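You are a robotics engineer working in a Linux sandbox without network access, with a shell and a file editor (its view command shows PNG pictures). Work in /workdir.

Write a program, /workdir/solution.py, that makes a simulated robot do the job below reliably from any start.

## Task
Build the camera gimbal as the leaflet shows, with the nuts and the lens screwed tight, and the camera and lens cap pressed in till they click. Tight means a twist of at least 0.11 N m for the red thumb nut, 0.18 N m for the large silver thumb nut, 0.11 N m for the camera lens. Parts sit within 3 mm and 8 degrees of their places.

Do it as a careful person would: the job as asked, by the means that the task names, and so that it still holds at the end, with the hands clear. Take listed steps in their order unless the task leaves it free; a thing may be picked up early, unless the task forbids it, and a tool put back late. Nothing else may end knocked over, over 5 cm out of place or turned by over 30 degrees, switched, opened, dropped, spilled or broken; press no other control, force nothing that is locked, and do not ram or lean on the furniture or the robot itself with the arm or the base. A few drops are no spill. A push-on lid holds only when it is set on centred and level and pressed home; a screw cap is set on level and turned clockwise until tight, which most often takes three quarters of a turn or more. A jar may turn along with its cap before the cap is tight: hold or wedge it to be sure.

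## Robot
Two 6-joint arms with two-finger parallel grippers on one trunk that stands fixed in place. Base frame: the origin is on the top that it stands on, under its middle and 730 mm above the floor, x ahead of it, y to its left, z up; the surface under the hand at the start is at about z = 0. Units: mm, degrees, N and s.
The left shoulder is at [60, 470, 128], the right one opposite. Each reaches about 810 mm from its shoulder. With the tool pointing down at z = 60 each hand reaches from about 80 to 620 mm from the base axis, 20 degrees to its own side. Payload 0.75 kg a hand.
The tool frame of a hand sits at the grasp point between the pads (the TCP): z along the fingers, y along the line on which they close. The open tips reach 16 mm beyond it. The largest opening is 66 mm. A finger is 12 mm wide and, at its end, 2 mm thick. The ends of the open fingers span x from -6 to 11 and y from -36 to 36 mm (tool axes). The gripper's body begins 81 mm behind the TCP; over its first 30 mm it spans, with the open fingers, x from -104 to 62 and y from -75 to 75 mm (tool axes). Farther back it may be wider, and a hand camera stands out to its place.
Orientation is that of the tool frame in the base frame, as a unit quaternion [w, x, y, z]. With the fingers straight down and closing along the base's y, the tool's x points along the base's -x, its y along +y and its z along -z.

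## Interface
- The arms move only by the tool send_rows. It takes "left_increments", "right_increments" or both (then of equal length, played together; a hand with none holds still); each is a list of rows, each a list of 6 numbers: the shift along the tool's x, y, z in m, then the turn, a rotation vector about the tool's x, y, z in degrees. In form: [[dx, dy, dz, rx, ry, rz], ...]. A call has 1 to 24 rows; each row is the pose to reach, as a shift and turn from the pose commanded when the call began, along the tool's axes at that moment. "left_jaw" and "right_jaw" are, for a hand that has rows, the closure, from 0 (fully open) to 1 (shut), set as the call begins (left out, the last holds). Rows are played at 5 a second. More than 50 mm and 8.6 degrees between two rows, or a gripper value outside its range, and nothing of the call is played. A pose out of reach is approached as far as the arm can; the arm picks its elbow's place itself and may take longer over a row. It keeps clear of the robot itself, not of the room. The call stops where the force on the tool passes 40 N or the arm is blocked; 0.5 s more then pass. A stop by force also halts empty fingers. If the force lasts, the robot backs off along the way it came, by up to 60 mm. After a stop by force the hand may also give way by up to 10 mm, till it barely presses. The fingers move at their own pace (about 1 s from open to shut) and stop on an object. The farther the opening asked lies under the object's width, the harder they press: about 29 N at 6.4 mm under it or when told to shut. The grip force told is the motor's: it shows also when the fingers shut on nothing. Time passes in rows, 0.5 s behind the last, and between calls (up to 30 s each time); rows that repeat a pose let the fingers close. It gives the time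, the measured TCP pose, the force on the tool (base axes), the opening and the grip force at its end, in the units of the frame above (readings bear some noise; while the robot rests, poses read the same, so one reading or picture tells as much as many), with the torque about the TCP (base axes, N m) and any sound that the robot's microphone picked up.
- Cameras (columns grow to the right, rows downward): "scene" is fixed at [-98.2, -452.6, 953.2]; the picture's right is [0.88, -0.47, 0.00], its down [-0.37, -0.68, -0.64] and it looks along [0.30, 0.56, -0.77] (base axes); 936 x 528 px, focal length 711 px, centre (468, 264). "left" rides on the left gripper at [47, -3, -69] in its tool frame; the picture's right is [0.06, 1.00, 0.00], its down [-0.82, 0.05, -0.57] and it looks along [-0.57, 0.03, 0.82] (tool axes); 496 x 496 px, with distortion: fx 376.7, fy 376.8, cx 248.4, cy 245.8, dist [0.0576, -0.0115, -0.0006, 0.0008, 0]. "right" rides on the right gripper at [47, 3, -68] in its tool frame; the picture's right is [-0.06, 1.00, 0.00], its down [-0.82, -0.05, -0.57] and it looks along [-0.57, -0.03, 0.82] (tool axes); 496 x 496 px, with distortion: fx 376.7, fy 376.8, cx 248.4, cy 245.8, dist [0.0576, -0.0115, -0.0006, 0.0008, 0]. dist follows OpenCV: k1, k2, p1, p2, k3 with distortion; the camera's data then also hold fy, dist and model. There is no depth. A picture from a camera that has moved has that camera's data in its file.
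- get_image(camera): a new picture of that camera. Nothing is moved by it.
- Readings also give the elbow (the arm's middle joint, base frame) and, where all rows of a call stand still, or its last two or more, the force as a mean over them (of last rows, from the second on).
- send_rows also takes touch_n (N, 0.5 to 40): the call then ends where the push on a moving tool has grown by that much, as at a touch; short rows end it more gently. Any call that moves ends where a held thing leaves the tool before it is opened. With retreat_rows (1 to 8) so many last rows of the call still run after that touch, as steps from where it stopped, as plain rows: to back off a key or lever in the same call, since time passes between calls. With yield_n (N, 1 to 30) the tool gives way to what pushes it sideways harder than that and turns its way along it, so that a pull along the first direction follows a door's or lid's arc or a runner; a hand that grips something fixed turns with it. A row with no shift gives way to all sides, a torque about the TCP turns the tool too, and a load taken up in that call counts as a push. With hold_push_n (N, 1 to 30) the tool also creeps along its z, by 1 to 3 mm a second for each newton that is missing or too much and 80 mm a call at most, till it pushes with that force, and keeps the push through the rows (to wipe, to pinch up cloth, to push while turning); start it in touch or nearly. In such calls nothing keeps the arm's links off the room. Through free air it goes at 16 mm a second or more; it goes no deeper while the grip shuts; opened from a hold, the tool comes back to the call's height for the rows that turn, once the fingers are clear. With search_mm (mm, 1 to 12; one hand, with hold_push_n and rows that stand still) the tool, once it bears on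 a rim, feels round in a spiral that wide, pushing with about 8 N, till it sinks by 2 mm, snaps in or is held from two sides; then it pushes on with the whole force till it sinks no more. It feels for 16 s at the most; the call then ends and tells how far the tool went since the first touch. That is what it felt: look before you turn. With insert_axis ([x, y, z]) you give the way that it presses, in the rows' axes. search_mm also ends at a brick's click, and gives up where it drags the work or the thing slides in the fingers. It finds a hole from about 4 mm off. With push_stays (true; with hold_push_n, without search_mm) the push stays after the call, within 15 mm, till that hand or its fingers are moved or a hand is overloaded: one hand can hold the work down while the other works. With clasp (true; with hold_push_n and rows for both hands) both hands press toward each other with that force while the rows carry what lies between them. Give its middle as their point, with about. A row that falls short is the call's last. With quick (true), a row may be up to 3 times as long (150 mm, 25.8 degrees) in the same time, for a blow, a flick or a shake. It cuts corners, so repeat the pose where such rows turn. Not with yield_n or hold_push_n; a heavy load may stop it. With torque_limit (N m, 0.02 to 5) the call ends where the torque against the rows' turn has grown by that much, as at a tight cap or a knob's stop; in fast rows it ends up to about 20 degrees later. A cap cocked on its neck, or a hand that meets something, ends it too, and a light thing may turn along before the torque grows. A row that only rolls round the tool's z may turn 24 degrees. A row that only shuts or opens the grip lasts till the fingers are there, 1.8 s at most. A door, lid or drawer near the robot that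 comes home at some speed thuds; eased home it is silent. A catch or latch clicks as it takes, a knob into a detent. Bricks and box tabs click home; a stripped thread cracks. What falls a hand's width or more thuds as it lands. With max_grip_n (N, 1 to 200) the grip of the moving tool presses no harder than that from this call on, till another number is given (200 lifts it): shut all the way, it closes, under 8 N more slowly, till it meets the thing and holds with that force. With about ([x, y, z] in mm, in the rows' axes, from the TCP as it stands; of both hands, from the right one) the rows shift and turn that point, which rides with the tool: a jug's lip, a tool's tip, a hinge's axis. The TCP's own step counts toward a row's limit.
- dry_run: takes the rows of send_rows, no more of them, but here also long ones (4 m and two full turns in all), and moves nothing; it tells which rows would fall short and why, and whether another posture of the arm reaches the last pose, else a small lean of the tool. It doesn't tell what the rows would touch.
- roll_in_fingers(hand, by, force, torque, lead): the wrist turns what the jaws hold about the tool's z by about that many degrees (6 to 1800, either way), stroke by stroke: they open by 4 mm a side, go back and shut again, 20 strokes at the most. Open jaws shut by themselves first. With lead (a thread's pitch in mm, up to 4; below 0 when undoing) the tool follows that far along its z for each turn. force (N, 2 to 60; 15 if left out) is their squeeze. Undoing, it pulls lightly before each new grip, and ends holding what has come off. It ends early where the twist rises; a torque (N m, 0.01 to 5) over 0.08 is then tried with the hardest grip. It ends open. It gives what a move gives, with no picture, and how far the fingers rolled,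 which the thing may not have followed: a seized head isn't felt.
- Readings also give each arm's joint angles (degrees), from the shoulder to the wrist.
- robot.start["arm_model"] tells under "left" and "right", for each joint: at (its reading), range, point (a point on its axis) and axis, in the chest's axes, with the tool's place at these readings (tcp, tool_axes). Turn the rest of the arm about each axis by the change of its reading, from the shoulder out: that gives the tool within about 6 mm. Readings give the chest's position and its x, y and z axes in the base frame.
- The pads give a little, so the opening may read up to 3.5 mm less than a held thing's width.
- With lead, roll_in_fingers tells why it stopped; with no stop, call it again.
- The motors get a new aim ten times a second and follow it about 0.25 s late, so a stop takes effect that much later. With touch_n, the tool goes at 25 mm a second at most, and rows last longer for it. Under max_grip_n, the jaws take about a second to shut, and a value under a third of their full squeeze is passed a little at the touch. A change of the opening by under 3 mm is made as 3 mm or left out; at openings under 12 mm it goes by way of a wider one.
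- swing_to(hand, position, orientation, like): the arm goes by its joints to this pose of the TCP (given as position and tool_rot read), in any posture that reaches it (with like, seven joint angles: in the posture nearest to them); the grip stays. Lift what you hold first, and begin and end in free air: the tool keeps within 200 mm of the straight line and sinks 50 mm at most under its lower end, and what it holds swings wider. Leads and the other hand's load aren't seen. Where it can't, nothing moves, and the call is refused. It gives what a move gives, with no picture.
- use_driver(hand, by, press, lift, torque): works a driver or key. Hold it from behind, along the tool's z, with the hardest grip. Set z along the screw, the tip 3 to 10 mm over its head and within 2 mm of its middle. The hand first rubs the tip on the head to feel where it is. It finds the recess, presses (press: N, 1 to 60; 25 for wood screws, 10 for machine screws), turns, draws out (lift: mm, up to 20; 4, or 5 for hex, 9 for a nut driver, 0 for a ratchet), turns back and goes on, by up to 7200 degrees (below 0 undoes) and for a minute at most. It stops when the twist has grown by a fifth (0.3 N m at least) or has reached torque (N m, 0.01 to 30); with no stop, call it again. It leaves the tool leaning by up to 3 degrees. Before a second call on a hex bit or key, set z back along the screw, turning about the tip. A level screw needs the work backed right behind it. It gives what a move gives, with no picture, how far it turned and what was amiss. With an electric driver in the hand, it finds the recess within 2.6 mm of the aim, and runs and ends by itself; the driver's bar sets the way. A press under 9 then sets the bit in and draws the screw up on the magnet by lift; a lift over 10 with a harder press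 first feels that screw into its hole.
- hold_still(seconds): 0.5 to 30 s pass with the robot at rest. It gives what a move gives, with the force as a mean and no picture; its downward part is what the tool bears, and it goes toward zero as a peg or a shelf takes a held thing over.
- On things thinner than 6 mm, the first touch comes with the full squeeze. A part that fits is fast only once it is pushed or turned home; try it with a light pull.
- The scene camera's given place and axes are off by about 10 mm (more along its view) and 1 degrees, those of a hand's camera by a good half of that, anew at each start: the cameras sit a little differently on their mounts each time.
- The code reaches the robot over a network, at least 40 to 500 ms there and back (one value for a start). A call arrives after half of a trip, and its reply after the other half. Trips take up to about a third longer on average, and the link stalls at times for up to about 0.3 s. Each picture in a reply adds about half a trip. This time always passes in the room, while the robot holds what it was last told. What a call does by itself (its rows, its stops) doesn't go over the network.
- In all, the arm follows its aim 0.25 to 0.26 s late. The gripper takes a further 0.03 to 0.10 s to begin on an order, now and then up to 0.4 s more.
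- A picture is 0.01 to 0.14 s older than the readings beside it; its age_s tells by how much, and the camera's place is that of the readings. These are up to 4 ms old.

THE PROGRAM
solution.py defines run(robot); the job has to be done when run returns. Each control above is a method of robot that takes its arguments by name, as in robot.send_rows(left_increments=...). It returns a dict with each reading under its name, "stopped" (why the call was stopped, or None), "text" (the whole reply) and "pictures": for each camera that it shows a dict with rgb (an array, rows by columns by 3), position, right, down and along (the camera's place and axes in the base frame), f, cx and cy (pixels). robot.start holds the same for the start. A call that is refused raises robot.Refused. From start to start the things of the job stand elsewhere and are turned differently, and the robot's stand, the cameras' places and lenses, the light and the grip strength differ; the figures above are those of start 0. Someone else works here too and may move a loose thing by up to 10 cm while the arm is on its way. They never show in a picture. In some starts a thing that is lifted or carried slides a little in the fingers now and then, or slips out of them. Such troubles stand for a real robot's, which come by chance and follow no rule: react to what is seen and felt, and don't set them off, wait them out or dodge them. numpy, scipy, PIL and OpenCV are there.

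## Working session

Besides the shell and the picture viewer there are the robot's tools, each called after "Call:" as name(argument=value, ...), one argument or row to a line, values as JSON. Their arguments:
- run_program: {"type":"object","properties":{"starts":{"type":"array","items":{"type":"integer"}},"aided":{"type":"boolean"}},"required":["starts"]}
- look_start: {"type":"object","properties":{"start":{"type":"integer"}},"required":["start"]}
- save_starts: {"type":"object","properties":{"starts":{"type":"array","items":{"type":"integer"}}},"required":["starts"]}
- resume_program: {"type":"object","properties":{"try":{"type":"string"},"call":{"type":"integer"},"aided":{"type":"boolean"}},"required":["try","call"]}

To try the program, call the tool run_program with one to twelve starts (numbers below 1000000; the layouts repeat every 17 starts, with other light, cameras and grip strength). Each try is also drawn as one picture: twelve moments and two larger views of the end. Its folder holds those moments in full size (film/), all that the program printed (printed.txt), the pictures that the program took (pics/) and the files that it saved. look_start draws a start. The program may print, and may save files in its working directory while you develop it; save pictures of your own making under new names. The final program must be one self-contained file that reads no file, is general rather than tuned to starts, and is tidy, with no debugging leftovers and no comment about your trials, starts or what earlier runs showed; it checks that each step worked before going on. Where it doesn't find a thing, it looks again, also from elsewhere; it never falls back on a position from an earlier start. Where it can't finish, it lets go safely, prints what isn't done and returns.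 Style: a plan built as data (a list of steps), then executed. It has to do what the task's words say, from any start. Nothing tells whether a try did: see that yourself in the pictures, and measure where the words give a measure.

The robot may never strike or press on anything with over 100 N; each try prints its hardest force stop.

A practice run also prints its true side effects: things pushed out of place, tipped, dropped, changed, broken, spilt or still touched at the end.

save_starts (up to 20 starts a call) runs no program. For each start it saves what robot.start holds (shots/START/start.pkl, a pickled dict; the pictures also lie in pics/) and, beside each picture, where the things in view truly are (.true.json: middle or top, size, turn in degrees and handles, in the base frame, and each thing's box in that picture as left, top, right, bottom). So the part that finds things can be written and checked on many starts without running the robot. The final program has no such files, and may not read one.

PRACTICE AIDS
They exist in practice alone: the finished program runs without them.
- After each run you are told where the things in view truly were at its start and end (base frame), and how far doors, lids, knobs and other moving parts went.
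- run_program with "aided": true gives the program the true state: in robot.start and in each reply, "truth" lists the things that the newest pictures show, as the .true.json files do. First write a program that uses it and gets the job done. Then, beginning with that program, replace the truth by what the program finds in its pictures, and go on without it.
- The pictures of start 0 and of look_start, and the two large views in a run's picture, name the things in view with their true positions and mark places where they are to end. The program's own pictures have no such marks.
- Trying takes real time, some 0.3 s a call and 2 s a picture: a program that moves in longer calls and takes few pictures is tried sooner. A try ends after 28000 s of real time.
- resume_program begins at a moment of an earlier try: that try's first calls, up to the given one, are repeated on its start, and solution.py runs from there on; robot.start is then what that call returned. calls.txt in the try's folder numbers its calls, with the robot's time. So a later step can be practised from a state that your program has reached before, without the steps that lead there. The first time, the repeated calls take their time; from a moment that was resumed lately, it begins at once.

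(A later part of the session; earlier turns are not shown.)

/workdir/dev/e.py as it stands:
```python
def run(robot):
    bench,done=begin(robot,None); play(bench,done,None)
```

```bash
cd /workdir; wc -l src/*.py dev/dbg.py dev/e.py
```

```text
   16 src/00_head.py
  108 src/10_geom.py
  177 src/20_shapes.py
  217 src/30_vision.py
  219 src/40_arm.py
  150 src/50_bench.py
  248 src/60_survey.py
  216 src/70_handling.py
  211 src/80_mounting.py
   82 src/90_plan.py
  125 dev/dbg.py
    2 dev/e.py
 1771 total
```

```bash
cd /workdir; cat src/00_head.py src/10_geom.py src/20_shapes.py
```

```text
"""Builds the camera gimbal of the leaflet."""

import contextlib
import copy
import itertools
import math
from collections import namedtuple
from functools import cached_property

import cv2
import numpy as np
from scipy.ndimage import binary_erosion, binary_opening, distance_transform_edt, gaussian_filter1d
from scipy.optimize import least_squares
from scipy.spatial import ConvexHull
from scipy.spatial.transform import Rotation

# ---------------------------------------------------------------- geometry
# Millimetres and degrees throughout; a pose is a 4x4 matrix.

def turn(vector):
    """Rotation matrix of a rotation vector."""
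    return cv2.Rodrigues(np.radians(np.asarray(vector, float)))[0]


def turn_vector(rotation):
    return Rotation.from_matrix(rotation).as_rotvec(degrees=True)


def rot_y(angle):
    c, s = math.cos(math.radians(angle)), math.sin(math.radians(angle))
    return np.array([[c, 0, s], [0, 1, 0], [-s, 0, c]])


def rot_z(angle):
    c, s = math.cos(math.radians(angle)), math.sin(math.radians(angle))
    return np.array([[c, -s, 0], [s, c, 0], [0, 0, 1]])


def pose(position=(0, 0, 0), rotation=np.eye(3)):
    result = np.eye(4)
    result[:3, :3], result[:3, 3] = rotation, position
    return result


def inverse(frame):
    return pose(-frame[:3, :3].T @ frame[:3, 3], frame[:3, :3].T)


def apply(frame, points):
    return np.asarray(points, float) @ frame[:3, :3].T + frame[:3, 3]


def nudge(step):
    """Pose of a shift followed by a rotation vector."""
    return pose(step[:3], turn(step[3:]))


def difference(a, b):
    """The step that leads from pose a to pose b, along a's axes."""
    between = inverse(a) @ b
    return np.r_[between[:3, 3], turn_vector(between[:3, :3])]


def raised(frame, height):
    return pose((0, 0, height)) @ frame


def yaw_of(frame):
    return math.degrees(math.atan2(frame[1, 0], frame[0, 0]))


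def standing(frame):
    return pose((*frame[:2, 3], 0), rot_z(yaw_of(frame)))


def tilt_of(frame):
    return math.degrees(math.acos(min(1.0, abs(frame[2, 2]))))


def wrap(angle, period=360.0):
    return (angle + period / 2) % period - period / 2


def nearest_rotation(matrix):
    u, _, v = np.linalg.svd(matrix)
    return u @ v


def tool_rotation(yaw, lean=0.0):
    """Fingers down, the hand camera looking toward yaw; lean swings the tips that way too."""
    return rot_z(yaw) @ rot_y(180 - lean)


# ---------------------------------------------------------------- kinematics

UPPER_ARM = np.array([60.0, 0.0, 300.0])
FOREARM = 300.0
HAND = 199.8


def forward(joints, shoulder):
    upper = rot_z(joints[0]) @ rot_y(joints[1])
    fore = upper @ rot_y(joints[2])
    tool = fore @ rot_z(joints[3]) @ rot_y(joints[4]) @ rot_z(joints[5])
    return pose(shoulder + upper @ UPPER_ARM + FOREARM * fore[:, 2] + HAND * tool[:, 2], tool)


def wrist_of(tool):
    return tool[:3, 3] - HAND * tool[:3, 2]


def joints_for(tool, shoulder):
    """Elbow-up joint angles of a tool pose; a stretched arm where it is out of reach."""
    wrist = wrist_of(tool) - shoulder
    span, upper = np.linalg.norm(wrist), np.linalg.norm(UPPER_ARM)
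    crank = math.atan2(UPPER_ARM[0], UPPER_ARM[2])
    at_shoulder = math.acos(min(1.0, (upper**2 + span**2 - FOREARM**2) / (2 * upper * span)))
    at_elbow = math.acos(max(-1.0, (upper**2 + FOREARM**2 - span**2) / (2 * upper * FOREARM)))
    arm = np.degrees([math.atan2(wrist[1], wrist[0]),
                      math.atan2(math.hypot(*wrist[:2]), wrist[2]) - at_shoulder - crank,
                      math.pi - at_elbow + crank])
    rest = (rot_z(arm[0]) @ rot_y(arm[1] + arm[2])).T @ tool[:3, :3]
    return np.r_[arm, np.degrees([math.atan2(rest[1, 2], rest[0, 2]), math.acos(min(1.0, rest[2, 2])),
                                  math.atan2(rest[2, 1], -rest[2, 0])])]


# ---------------------------------------------------------------- shapes

BOTH = (1, -1)


class Solid:
    """A convex body: its corners, its face planes and samples along its edges."""

    def __init__(self, corners, spacing=2.0):
        hull = ConvexHull(corners)
        self.corners = corners[hull.vertices]
        self.planes = np.unique(hull.equations.round(6), axis=0)
        face, k = np.nonzero(hull.neighbors > np.arange(len(hull.neighbors))[:, None])
        sides = np.stack([hull.equations[face], hull.equations[hull.neighbors[face, k]]], axis=1)
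        bend = (sides[:, 0, :3] * sides[:, 1, :3]).sum(axis=1)
        start = corners[hull.simplices[face, (k + 1) % 3]]
        along = corners[hull.simplices[face, (k + 2) % 3]] - start
        length = np.linalg.norm(along, axis=1)
        counts = np.maximum(1, np.round(length / spacing)).astype(int) * ((bend < 0.9999) & (length > 0.3))
        edge = np.repeat(np.arange(len(counts)), counts)
        share = np.concatenate([(np.arange(n) + 0.5) / n for n in counts if n])
        self.samples = start[edge] + share[:, None] * along[edge]
        self.tangents = along[edge] / length[edge, None]
        self.sides, self.sharp = sides[edge], bend[edge] < 0.6

    def moved(self, frame):
        other, back = copy.copy(self), inverse(frame)
        other.corners, other.samples = apply(frame, self.corners), apply(frame, self.samples)
        other.tangents = self.tangents @ frame[:3, :3].T
        other.planes, other.sides = self.planes @ back, self.sides @ back
        return other

    def outline(self, eye):
        """Which edge samples lie on the silhouette or on a crease that faces the eye."""
        front = self.sides[..., :3] @ eye + self.sides[..., 3] > 0
        return (front[:, 0] != front[:, 1]) | (front[:, 0] & self.sharp)

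    def distance(self, points):
        """How far points lie outside, at least."""
        return (points @ self.planes[:, :3].T + self.planes[:, 3]).max(axis=1)

    def hides(self, points, eye, margin):
        near = points @ self.planes[:, :3].T + self.planes[:, 3] - margin
        far = self.planes[:, :3] @ eye + self.planes[:, 3] - margin
        with np.errstate(divide="ignore", invalid="ignore"):
            crossing = near / (near - far)
        enters = np.where(far < near, crossing, 0).max(axis=1).clip(0, None)
        return enters < np.where(far > near, crossing, 1).min(axis=1).clip(None, 1)


def moved(solids, frame):
    return [solid.moved(frame) for solid in solids]


def corners_of(x, y, z):
    return np.array(list(itertools.product(x, y, z)), float)


def box(x, y, z):
    return Solid(corners_of(x, y, z))


def plate(x, y, z):
    """A box so thin that its creases can't be told from its silhouette."""
    solid = box(x, y, z)
    solid.sharp[:] = False
    return solid


def lathe(profile, at=(0, 0), facets=32):
    """A round body from its (radius, height) profile."""
    angles = np.arange(facets) * 2 * np.pi / facets
    return Solid(np.array([(at[0] + radius * math.cos(a), at[1] + radius * math.sin(a), z)
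                           for radius, z in profile for a in angles]))


def disc(radius, z, at=(0, 0)):
    """A hole or a glass, as it shows in a top face."""
    return lathe([(radius, z), (radius, z + 0.02)], at, 20)


def ring(radius, height, bore):
    return [lathe([(radius, 0), (radius, height)]), disc(bore, height)]


def damper(height, belt, bore):
    return [lathe([(7.55, 0), (9.2, belt), (9.2, height - belt), (7.55, height)]), disc(bore, height)]


# Where the fingertips take a part: their middle, the width between them and the hand's
# yaws (None: any), all in the part's frame, and the squeeze in N.
Grip = namedtuple("Grip", "tips width yaws force")


class Kind:
    """A kind of part, standing on its foot at the origin.

    tint is its mean colour against the mat's, period the turn about z after which it looks the
    same (0: round), and face what of it stands out from the mat, if the rest is a mirror.
    """

    def __init__(self, name, tint, period, grips, solids, face=None):
        self.name, self.tint, self.period, self.grips, self.solids = name, tint, period, grips, solids
        self.face = face or solids
        self.hull = Solid(np.concatenate([solid.corners for solid in solids]))
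        self.height, self.radius = self.hull.corners[:, 2].max(), np.hypot(*self.hull.corners[:, :2].T).max()
        points = np.concatenate([solid.samples for solid in solids])
        self.cloud = points[np.unique(np.round(points / 4), axis=0, return_index=True)[1]]


STUDS = [(46 * a, 36 * b) for a in BOTH for b in BOTH]
DIAGONAL = math.degrees(math.atan2(36, 46))


def stud(at, foot):
    return lathe([(2.5, foot), (2.5, 46.4), (2, 47)], at, 12)


BASE = Kind("mounting plate", (0.26, 0.18, -0.7), 180,
            [Grip((x, y, 20), 5, [DIAGONAL * np.sign(x * y) + 90 * s for s in BOTH], 29) for x, y in STUDS],
            [plate((-62, 62), (-50, 50), (0, 6))] + [stud(at, 6) for at in STUDS])
BLUE = Kind("blue damper", (-0.35, 0.62, -0.75), 0, [Grip((0, 0, 3), 18.4, None, 14)], damper(16, 5, 3.2))
WHITE = Kind("white damper", (0.28, 0.07, 0), 0, [Grip((0, 0, 2.5), 18.4, None, 14)], damper(12, 3.5, 3))
FLOAT = Kind("floating plate", (0.3, 0.15, -0.95), 180, [Grip((0, 0, 12), 15, [90, 270], 29)],
             [plate((-56, 56), (-46, 46), (0, 4)), lathe([(7.5, 4), (7.5, 23.5)]), box((-5, 5), (-5, 5), (23.5, 29.5)),
              lathe([(4, 29.5), (4, 39), (3, 40)], facets=16)] + [disc(3.1, 4, at) for at in STUDS])
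RED = Kind("red thumb nut", (1.05, 0, -0.95), 0, [Grip((0, 0, 2.5), 20, None, 29)], ring(10, 12, 2.8))
MOTOR = Kind("pan motor", (0.48, -0.66, -0.35), 0, [Grip((0, 0, 6), 42, None, 29)], ring(21, 20, 7.8))
YOKE = Kind("yoke", (0.12, 0.33, -0.75), 180, [Grip((43 * a, 0, 34), 10, [90, 270], 29) for a in BOTH],
            [box((-48, 48), (-14, 14), (0, 6)), box((-5.3, 5.3), (-5.3, 5.3), (6, 6.02))]
            + [box((38 * a, 48 * a), (-14, 14), (6, 50)) for a in BOTH]
            + [box((38 * a, 48 * a), (8.5 * b, 14 * b), (50, 66)) for a in BOTH for b in BOTH])
SILVER = Kind("silver thumb nut", (0.26, 0.13, -0.05), 0, [Grip((0, 0, 2.5), 26, None, 29)], ring(13, 13, 4.3),
              [lathe([(13, 10), (13, 13)])])
CAMERA = Kind("camera", (0.28, 0.12, -0.25), 180, [Grip((0, 0, 18), 44, [0, 180], 29)],
              [Solid(np.r_[corners_of((-28, 28), (-20.5, 20.5), (1.5, 36.5)),
                           corners_of((-26.5, 26.5), (-22, 22), (1.5, 36.5)),
                           corners_of((-26.5, 26.5), (-20.5, 20.5), (0, 38))]),
               lathe([(12, 38), (12, 42.8), (10.8, 44)]), disc(9.3, 44)]
              + [box((28 * a, 48 * a), (-8, 8), (20, 36)) for a in BOTH])
LENS = Kind("lens", (0.18, 0.18, -1.15), 0, [Grip((0, 0, 11), 36, None, 29)], ring(18, 30, 14.7))
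CAP = Kind("lens cap", (0.82, -0.55, -0.3), 0, [Grip((0, 0, 2.5), 42.8, None, 25)], [lathe([(21.4, 0), (21.4, 10)])])
KIT = {BASE: 1, BLUE: 4, FLOAT: 1, WHITE: 4, RED: 4, MOTOR: 1, YOKE: 1, SILVER: 1, CAMERA: 1, LENS: 1, CAP: 1}

# The hand, in the tool frame.
TIPS = np.array([3.1, 0.0, 16.1])
FULL_OPENING = 66.0
FINGER = np.array([[-1.8, 0, 16.1], [8.1, 0, 16.1], [8.1, 1.7, 16.1], [-1.8, 1.7, 16.1],
                   [-33.4, 8.7, -70], [25, 8.7, -70], [25, 40, -70], [-33.4, 40, -70]])
FINGERS = [Solid(FINGER * [1, side, 1]) for side in BOTH]
FINGER_EDGES = np.array([[[-18.7, 4.65, -30], [-1.8, 0, 16.1]], [[-1.8, 0, 16.1], [8.1, 0, 16.1]],
                         [[8.1, 1.7, 16.1], [14.2, 15.6, -15]]])
HOUSING = [box((-104, 62), (-75, 75), (-200, -81)), box((28, 75), (-26, 26), (-110, -55))]


def fingers(opening):
    return [finger.moved(pose((0, side * opening / 2, 0))) for finger, side in zip(FINGERS, BOTH)]


class Part:
    """A part and where it is."""

    def __init__(self, kind, frame):
        self.kind, self.frame = kind, frame

    @property
    def middle(self):
        return apply(self.frame, (0, 0, self.kind.height / 2))

    def solids(self):
        return moved(self.kind.solids, self.frame)

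    def overlaps(self, other):
        return any(a.kind.hull.distance(apply(inverse(a.frame), [b.middle * [1, 1, 0.2]]))[0] < 3
                   for a, b in ((self, other), (other, self)))
```

```bash
cd /workdir; cat src/30_vision.py src/40_arm.py
```

```text
# ---------------------------------------------------------------- pictures

def chroma(rgb):
    """Log red and log blue against green, which shadows leave alone, and log green."""
    light = np.log(cv2.GaussianBlur(rgb.astype(np.float32), (0, 0), 0.7) + 6)
    return light[..., 0] - light[..., 1], light[..., 2] - light[..., 1], light[..., 1]


def mat_colour(pictures):
    """The commonest hue among the well-lit pixels."""
    rgb = np.concatenate([picture[::4, ::4] for picture in pictures])
    red, blue, green = chroma(rgb)
    lit = green > np.percentile(green, 40)
    counts, reds, blues = np.histogram2d(red[lit], blue[lit], bins=50, range=[[-1.5, 0.5], [-1, 1]])
    i, j = np.unravel_index(cv2.GaussianBlur(counts, (0, 0), 1.0).argmax(), counts.shape)
    return np.median(rgb[lit & (abs(red - reds[i] - 0.02) < 0.12) & (abs(blue - blues[j] - 0.02) < 0.12)], axis=0)


def grown(mask, reach):
    return cv2.dilate(mask.astype(np.uint8), np.ones((2 * reach + 1,) * 2, np.uint8)) > 0


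class View:
    """An undistorted picture of a hand camera, with the arm's state when it was taken."""

    def __init__(self, arm, picture):
        self.arm, self.joints, self.opening = arm, arm.joints, arm.opening
        self.load = moved(arm.held.kind.solids, arm.tool @ arm.hold) if arm.held else []
        self.focal = np.array([picture["f"], picture["fy"]])
        self.centre = np.array([picture["cx"], picture["cy"]])
        lens = np.array([[self.focal[0], 0, self.centre[0]], [0, self.focal[1], self.centre[1]], [0, 0, 1]])
        self.size = np.array(picture["rgb"].shape[1::-1])
        maps = cv2.initUndistortRectifyMap(lens, np.array(picture["dist"], float), None, lens,
                                           tuple(map(int, self.size)), cv2.CV_32FC1)
        self.rgb = cv2.remap(np.asarray(picture["rgb"], np.uint8), *maps, cv2.INTER_CUBIC,
                             borderMode=cv2.BORDER_REPLICATE)
        self.valid = (maps[0] > 2) & (maps[0] < self.size[0] - 3) & (maps[1] > 2) & (maps[1] < self.size[1] - 3)
        self.locate()

    def locate(self):
        """Places the camera by the arm's present calibration."""
        self.tool = self.arm.tool_at(self.joints)
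        self.camera = self.tool @ self.arm.mount
        self.eye = self.camera[:3, 3]

    def project(self, points):
        local = (points - self.eye) @ self.camera[:3, :3]
        return self.centre + self.focal * local[..., :2] / np.maximum(local[..., 2:], 1.0)

    def on_level(self, pixels, height):
        """Where the rays of pixels meet a level plane."""
        pixels = np.asarray(pixels, float)
        rays = np.concatenate([(pixels - self.centre) / self.focal, np.ones_like(pixels[..., :1])], axis=-1)
        rays = rays @ self.camera[:3, :3].T
        return self.eye + rays * (height - self.eye[2]) / np.minimum(rays[..., 2:], -1e-3)

    def lookup(self, image, pixels):
        """An image's values at pixels; nothing beyond the picture."""
        u, v = np.moveaxis(np.round(pixels).clip(0, self.size - 1).astype(int), -1, 0)
        return image[v, u] * self.valid[v, u]

    def fingers(self):
        return moved(fingers(self.opening), self.tool)

    def silhouette(self, solids, frame=np.eye(4)):
        mask = np.zeros(self.valid.shape, np.uint8)
        for solid in solids:
            points = apply(frame, solid.samples)
            points = points[(points - self.eye) @ self.camera[:3, 2] > 5]
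            if len(points) > 2:
                outline = cv2.convexHull(np.round(self.project(points) * 8).astype(np.int32))
                cv2.fillConvexPoly(mask, outline, 1, shift=3)
        return mask.astype(bool)

    def free(self, blockers=()):
        """The pixels that neither the fingers nor the blockers cover."""
        return self.valid & ~grown(self.silhouette(self.fingers() + list(blockers)), 4)

    @cached_property
    def tints(self):
        """The picture's chroma against the mat's."""
        mat = np.log(self.arm.mat + 6)
        red, blue, green = chroma(self.rgb)
        return np.dstack([red - (mat[0] - mat[1]), blue - (mat[2] - mat[1]), green - mat[1]]).astype(np.float32)

    @cached_property
    def bare(self):
        """The pixels that show the mat."""
        red, blue, green = np.moveaxis(self.tints, 2, 0)
        bare = (red < 0.14) & (blue < 0.2) & (blue > -0.3)
        lit = bare & (green > -0.8)
        return bare & (green > (np.median(green[lit]) if lit.any() else 0) - 0.8)

    @cached_property
    def contrast(self):
        """Colour channels in which a shadow on the mat makes only a weak edge."""
        hue = self.arm.mat / np.linalg.norm(self.arm.mat)
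        light = self.rgb @ hue
        return np.dstack([self.rgb - light[..., None] * hue, 0.2 * light]).astype(np.float32)

    @cached_property
    def grain(self):
        """For each pixel, the doubled direction of its edge as a complex number, up to 1 for a clear edge."""
        smooth = cv2.GaussianBlur(self.contrast, (0, 0), 1.0)
        slope = cv2.Sobel(smooth, -1, 1, 0, scale=1 / 8) + 1j * cv2.Sobel(smooth, -1, 0, 1, scale=1 / 8)
        doubled = (slope**2).sum(axis=2) / ((abs(slope)**2).sum(axis=2) + 1.5)
        return cv2.GaussianBlur(doubled.real, (0, 0), 1.0) + 1j * cv2.GaussianBlur(doubled.imag, (0, 0), 1.0)

    def forget(self):
        for name in ("tints", "contrast", "grain"):
            self.__dict__.pop(name, None)

    def normals(self, points, tangents):
        along = self.project(points + 0.1 * tangents) - self.project(points)
        return along[..., ::-1] * [1, -1] / np.maximum(np.linalg.norm(along, axis=-1, keepdims=True), 1e-9)

    def agreement(self, points, tangents):
        """For each edge sample, how clearly the picture shows an edge there that runs its way."""
        normals = self.normals(points, tangents)
        return (self.lookup(self.grain, self.project(points)) * (normals[..., 0] - 1j * normals[..., 1])**2).real

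    def edges(self, pixels, normals, span):
        """How far along its normal the nearest clear edge lies from each pixel, and its strength."""
        steps = np.arange(-span - 2, span + 2.01, 0.5)
        across = np.array([-1.5, -0.5, 0.5, 1.5])[:, None] * (normals[:, None, None, ::-1] * [-1, 1])
        probes = pixels[:, None, None] + steps[:, None, None] * normals[:, None, None] + across
        probes = probes.reshape(len(pixels), -1, 2).astype(np.float32)
        profile = cv2.remap(self.contrast, probes, None, cv2.INTER_LINEAR, borderMode=cv2.BORDER_REPLICATE)
        profile = profile.reshape(len(pixels), len(steps), 4, -1).mean(axis=2)
        slope = 2 * np.linalg.norm(gaussian_filter1d(profile, 1.5, axis=1, order=1, mode="nearest"), axis=2)
        before, at, after, steps = slope[:, :-2], slope[:, 1:-1], slope[:, 2:], steps[1:-1]
        peaks = (at > before) & (at >= after) & (abs(steps) <= span)
        merit = peaks * (np.minimum(at, 6) * np.exp(-(steps / span)**2) + 0.01 * at)
        best = np.arange(len(pixels)), merit.argmax(axis=1)
        bulge = np.minimum(before[best] - 2 * at[best] + after[best], -1e-6)
        return steps[best[1]] + (0.25 * (before[best] - after[best]) / bulge).clip(-0.5, 0.5), at[best] * peaks[best]

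    def outline(self, solids, blockers):
        """The edge samples of solids that this view can show, and their tangents."""
        chosen = [solid.outline(self.eye) for solid in solids]
        points = np.concatenate([solid.samples[c] for solid, c in zip(solids, chosen)])
        tangents = np.concatenate([solid.tangents[c] for solid, c in zip(solids, chosen)])
        owner = np.repeat(np.arange(len(solids)), [c.sum() for c in chosen])
        shown = self.lookup(self.valid, self.project(points))
        for index, solid in enumerate(solids + blockers):
            tested = shown & (owner != index)
            shown[tested] = ~solid.hides(points[tested], self.eye, -0.05 if index < len(solids) else 0.8)
        return points[shown], tangents[shown]


# ---------------------------------------------------------------- fitting shapes to pictures

Fit = namedtuple("Fit", "frame quality samples")
FAIR_FIT, GOOD_FIT = 0.3, 0.5


def grid(*axes):
    """All steps over the given (span, pitch) of each of the six axes; 0 for an axis that stays."""
    values = [np.linspace(-axis[0], axis[0], 2 * math.ceil(axis[0] / axis[1]) + 1) if axis else [0] for axis in axes]
    return np.array(list(itertools.product(*values)))


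def best_step(view, points, tangents, pivot, steps):
    """Of the steps about a pivot, the one that lays most edge samples on edges, as a motion."""
    few = slice(None, None, len(points) // 160 + 1)
    points, tangents = apply(inverse(pivot), points[few]), tangents[few] @ pivot[:3, :3]
    scores = []
    for some in np.array_split(steps, len(steps) // 500 + 1):
        turns = (pivot[:3, :3] @ Rotation.from_rotvec(some[:, 3:], degrees=True).as_matrix()).transpose(0, 2, 1)
        scores.append(view.agreement(points @ turns + apply(pivot, some[:, :3])[:, None], tangents @ turns).mean(axis=1))
    doubt = ((steps / np.maximum(abs(steps).max(axis=0), 1e-9))**2).sum(axis=1)
    return pivot @ nudge(steps[np.argmax(np.concatenate(scores) * (1 - 0.05 * doubt))]) @ inverse(pivot)


def align(view, outline_at, pivot, spread, steps=None):
    """The motion that lays an outline on the picture's edges.

    outline_at gives the edge samples for a motion. spread is the motion's expected size along
    and about the pivot's axes, and steps are the motions to try first.
    """
    motion = np.eye(4)
    points, tangents = outline_at(motion)
    if steps is not None and len(points) >= 8:
        motion = best_step(view, points, tangents, pivot, steps)
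    step, weights = difference(pivot, motion @ pivot), 1 / np.maximum(spread, 1e-3)**2
    for span in (5, 3, 2, 2):
        points, tangents = outline_at(motion)
        if len(points) < 8:
            return Fit(motion, 0.0, 0)
        pixels, normals = view.project(points), view.normals(points, tangents)
        offsets, strength = view.edges(pixels, normals, span)
        local = apply(inverse(motion @ pivot), points)
        slopes = np.stack([((view.project(apply(pivot @ nudge(step + 0.05 * unit), local)) - pixels) * normals).sum(axis=1)
                           for unit in np.eye(6)], axis=1) / 0.05
        change = np.zeros(6)
        for _ in range(5):
            trust = (strength > 0.8) * np.minimum(1, strength / 3) / (1 + ((offsets - slopes @ change) * 3 / span)**2)
            change = np.linalg.solve(slopes.T * trust @ slopes + np.diag(weights), slopes.T * trust @ offsets - weights * step)
        step = step + change
        motion = pivot @ nudge(step) @ inverse(pivot)
    points, tangents = outline_at(motion)
    return Fit(motion, view.agreement(points, tangents).mean() if len(points) >= 8 else 0.0, len(points))


def fit(view, solids, frame, spread, steps=None, blockers=(), pivot=None, focus=None):
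    """Where the picture shows solids that are expected at frame; only their edges inside focus count."""
    blockers = view.fingers() + list(blockers)

    def outline_at(motion):
        points, tangents = view.outline(moved(solids, motion @ frame), blockers)
        inside = slice(None) if focus is None else focus.moved(motion @ frame).distance(points) < 0
        return points[inside], tangents[inside]

    found = align(view, outline_at, frame if pivot is None else pivot, np.array(spread, float), steps)
    return found._replace(frame=found.frame @ frame)


# ---------------------------------------------------------------- the arms

LOWEST_JOINTS = np.array([-165, -60, 24, -60, 10, -165])
HIGHEST_JOINTS = np.array([165, 62, 160, 60, 118, 165])
FARTHEST_INWARD = 73.5
ROW_UNITS = np.array([1e-3, 1e-3, 1e-3, 1, 1, 1])
STIFFNESS = 4900.0  # N mm per degree, at shoulder and elbow


class Setback(Exception):
    """Something did not go as it should; the step can be tried again."""


class Arm:
    """One arm: its readings, its calibration, and moves that allow for its soft, sticky joints.

    errors holds the joints' zero offsets, the shoulder's shift, the camera's shift and turn, and
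    the shoulder's tilt.
    """

    def __init__(self, robot, side):
        start = robot.start
        self.robot, self.side, self.sign = robot, side, 1 if side == "left" else -1
        self.shoulder = np.array([60.0, 470.0 * self.sign, 0.0]) + start["chest position"]
        picture = start["pictures"][side]
        axes = np.array([picture["right"], picture["down"], picture["along"]]).T
        self.camera_turn = nearest_rotation(np.array(start["arm_model"][side]["tool_axes"]) @ axes)
        self.set_errors(np.zeros(17))
        self.mat = None
        self.held = self.hold = self.source = None
        self.clicked = False
        self.read(start)
        self.aim, self.way, self.adrift = self.joints, np.zeros(6), True

    def read(self, reply):
        w, x, y, z = reply[self.side + "_tool_rot"]
        told = pose(reply[self.side + "_position"], Rotation.from_quat([x, y, z, w]).as_matrix())
        self.joints, self.opening = joints_for(told, self.shoulder), reply[self.side + "_width"]
        self.push = reply.get(self.side + "_mean force", reply[self.side + "_force"])[2]
        self.twist = reply[self.side + "_moment"][2]
        self.clicked |= any(sound in str(reply.get("heard")) for sound in ("snap", "click"))
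        return reply

    def set_errors(self, errors):
        self.errors = errors.copy()
        self.stand = pose(self.shoulder + errors[6:9], turn((*errors[15:], 0)))
        self.mount = pose(np.array([47, -3 * self.sign, -68.5]) + errors[9:12], self.camera_turn @ turn(errors[12:15]))

    def tool_at(self, joints):
        return self.stand @ forward(joints + self.errors[:6], 0)

    @property
    def tool(self):
        return self.tool_at(self.joints)

    def joints_to(self, tool):
        return joints_for(inverse(self.stand) @ tool, 0) - self.errors[:6]

    def allows(self, joints, slack=0):
        """Whether the joints are well within their ranges and the hand is not folded against its own stand."""
        return (np.all((joints > LOWEST_JOINTS - slack) & (joints < HIGHEST_JOINTS + slack))
                and -self.sign * joints[0] < FARTHEST_INWARD + slack / 2
                and self.bearing(forward(joints, self.shoulder)[:3, 3])[0] > 120 + min(60, 0.9 * abs(joints[5])) - slack)

    def can_follow(self, path):
        """Asks the robot whether it could take its joints along a path."""
        origin = forward(self.aim, self.shoulder)
        rows = [difference(origin, forward(joints + self.lead(joints), self.shoulder)) * ROW_UNITS
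                for joints in path[::-(len(path) // 24 + 1)][::-1]]
        try:
            return "fall short" not in self.robot.dry_run(**{self.side + "_increments": np.array(rows).tolist()})["text"]
        except self.robot.Refused:
            return False

    def bearing(self, point):
        """Distance and direction of a point from the shoulder, seen from above."""
        x, y = np.asarray(point)[:2] - self.shoulder[:2]
        return math.hypot(x, y), math.degrees(math.atan2(y, x))

    def look(self):
        return View(self, self.robot.get_image(camera=self.side)["pictures"][self.side])

    def lead(self, joints):
        """How far the aim must lie beyond the joints, against gravity and against friction."""
        reach = self.bearing(forward(joints, self.shoulder)[:3, 3])[0]
        sag = np.array([0, 0.05 - 0.003 * reach, -0.3, 0, 0, 0])
        return sag + self.way * [0.12, 0.45 + 0.0012 * reach, 0.35, 0.17, 0.22, 0.12]

    def send(self, rows, opening=None, **options):
        """One call of rows (mm and degrees, along the commanded tool's axes)."""
        options[self.side + "_increments"] = (np.array(rows, float) * ROW_UNITS).tolist()
        if opening is not None:
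            options[self.side + "_jaw"] = float(np.clip(1 - opening / FULL_OPENING, 0, 1))
        reply = self.read(self.robot.send_rows(**options))
        if reply["stopped"]:
            self.aim, self.way, self.adrift = self.joints, np.zeros(6), True
        else:
            self.aim = joints_for(forward(self.aim, self.shoulder) @ nudge(np.array(rows[-1], float)), self.shoulder)
        return reply

    def follow(self, path, **options):
        """Takes the joints along a path; tells why it was stopped, if it was."""
        self.rebase()
        aims, last, last_aim = [], self.joints, self.aim
        for joints in path:
            self.way = np.where(abs(joints - last) > 0.03, np.sign(joints - last), self.way)
            aim = joints + self.lead(joints)
            step = difference(forward(last_aim, self.shoulder), forward(aim, self.shoulder))
            count = int(max(np.linalg.norm(step[:3]) / 45, np.linalg.norm(step[3:]) / 8)) + 1
            aims += list(np.linspace(last_aim, aim, count + 1)[1:])
            last, last_aim = joints, aim
        aims.append(last_aim)
        for first in range(0, len(aims), 24):
            reply = self.aim_at(aims[first:first + 24], **options)
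            if reply["stopped"]:
                return reply["stopped"]
        return None

    def line_to(self, tool, pace=12.0):
        """The joints' path on which the tool goes straight to a pose."""
        start = self.tool
        step = difference(start, tool)
        count = int(max(np.linalg.norm(step[:3]) / pace, np.linalg.norm(step[3:]) / 6)) + 1
        return [self.joints_to(start @ nudge(step * k / count)) for k in range(1, count + 1)]

    def slide(self, tool, pace=12.0, **options):
        return self.follow(self.line_to(tool, pace), **options)

    def settle(self, tool, point=TIPS, within=0.45, tries=10):
        """Corrects the joints until, left to rest, they put a point of the tool where that pose has it."""
        self.rebase()
        goal, trim = self.joints_to(tool), np.zeros(6)
        for attempt in range(tries):
            target = self.joints + self.correction(goal, point)
            self.way = np.where(abs(target - self.joints) > 0.03, np.sign(target - self.joints), 0)
            beyond = target + self.lead(target) + trim * abs(self.way)
            self.way = np.zeros(6)
            self.aim_at([beyond] * 3 + [target + self.lead(target)] * 2)
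            trim = (trim + 0.6 * (target - self.joints)).clip(-1.5, 1.5)
            miss = apply(self.tool, point) - apply(tool, point)
            tilt = np.linalg.norm(difference(self.tool, tool)[3:])
            if np.hypot(*miss[:2]) < within * (1 + attempt / tries) and abs(miss[2]) < 1 and tilt < 0.8:
                break
        return miss

    def correction(self, goal, point):
        """Far joints go to the goal; waist and elbow, the finest, make up for those that are near enough."""
        change = np.where(abs(goal - self.joints) > [0, 0.14, 0, 0.4, 0.4, 0.4], goal - self.joints, 0)
        change[[0, 2]] = 0
        place = apply(self.tool_at(self.joints + change), point)[:2]
        levers = np.array([apply(self.tool_at(self.joints + change + unit), point)[:2] - place for unit in np.eye(6)[[0, 2]]])
        needed = np.linalg.lstsq(levers.T, apply(self.tool_at(goal), point)[:2] - place, rcond=None)[0]
        change[[0, 2]] = np.where(abs(needed) * np.linalg.norm(levers, axis=1) > 0.25, needed, 0)
        return change

    def lever(self, joints):
        """How far the tool sinks for a radian of the shoulder and of the elbow."""
        sunk = [self.tool_at(joints)[2, 3] - self.tool_at(joints + 0.1 * unit)[2, 3] for unit in np.eye(6)[1:3]]
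        return np.array([0, *sunk, 0, 0, 0]) / math.radians(0.1)

    def shoulder_step(self, joints, depth):
        return np.array([0, math.degrees(depth / self.lever(joints)[1]), 0, 0, 0, 0])

    def aim_at(self, aims, **options):
        origin = forward(self.aim, self.shoulder)
        return self.send([difference(origin, forward(aim, self.shoulder)) for aim in aims], **options)

    def dip(self, depth):
        """Lowers the tool by the shoulder alone, while the other joints rest; gives how far it went."""
        before, self.way = self.tool[2, 3], np.array([0, 1, 0, 0, 0, 0])
        edge = self.joints + self.lead(self.joints)
        self.aim_at(edge + np.outer([0, 0.33, 0.67, 1, 1], self.shoulder_step(self.joints, depth)))
        return before - self.tool[2, 3]

    def bear_down(self, force):
        """Presses straight down with about that force, or sinks some millimetres where nothing resists."""
        self.way = np.array([0, 1, 0, 0, 0, 0])
        beyond = np.outer([0.33, 0.67, 1, 1, 1], force * self.lever(self.joints) / STIFFNESS)
        return self.aim_at(self.joints + self.lead(self.joints) + beyond)

    def set_jaws(self, opening, force=200):
        return self.send([np.zeros(6)] * 2, opening, max_grip_n=force)

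    def feel_down(self, force):
        """Sinks until something bears that force; tells whether anything did."""
        for _ in range(8):
            before = self.tool[2, 3]
            self.bear_down(force)
            if before - self.tool[2, 3] < 0.4 and self.push > 0.3 * force:
                return True
        return False

    def relax(self):
        """Stops pushing and twisting."""
        self.way = np.zeros(6)
        self.aim_at([self.joints + self.lead(self.joints)] * 2)

    def wiggle(self, radius=0.8):
        """Stirs the wrist in a small spiral."""
        turns = np.arange(1, 23) / 22
        circle = radius * np.minimum(1, 0.35 + turns) * np.exp(6j * np.pi * turns)
        self.aim_at([self.aim + [0, 0, 0, c.real, c.imag, 0] for c in circle] + [self.aim] * 2)

    def spin(self, roll, pace=23, wait=0, **options):
        """Turns the last joint alone, after some rows of waiting."""
        rolls = np.linspace(self.aim[5], roll, int(abs(roll - self.aim[5]) / pace) + 2)
        return self.aim_at([[*self.aim[:5], angle] for angle in [*[rolls[0]] * wait, *rolls[1:], roll]], **options)

    def rebase(self):
        """Makes the aim known again, as a stop leaves it only roughly so."""
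        if self.adrift:
            aim = self.joints + self.lead(self.joints)
            told = forward(aim, self.shoulder)
            x, y, z, w = Rotation.from_matrix(told[:3, :3]).as_quat().tolist()
            with contextlib.suppress(self.robot.Refused):
                reply = self.robot.swing_to(hand=self.side, position=told[:3, 3].tolist(), orientation=[w, x, y, z])
                self.aim, self.adrift = aim, bool(self.read(reply)["stopped"])
```

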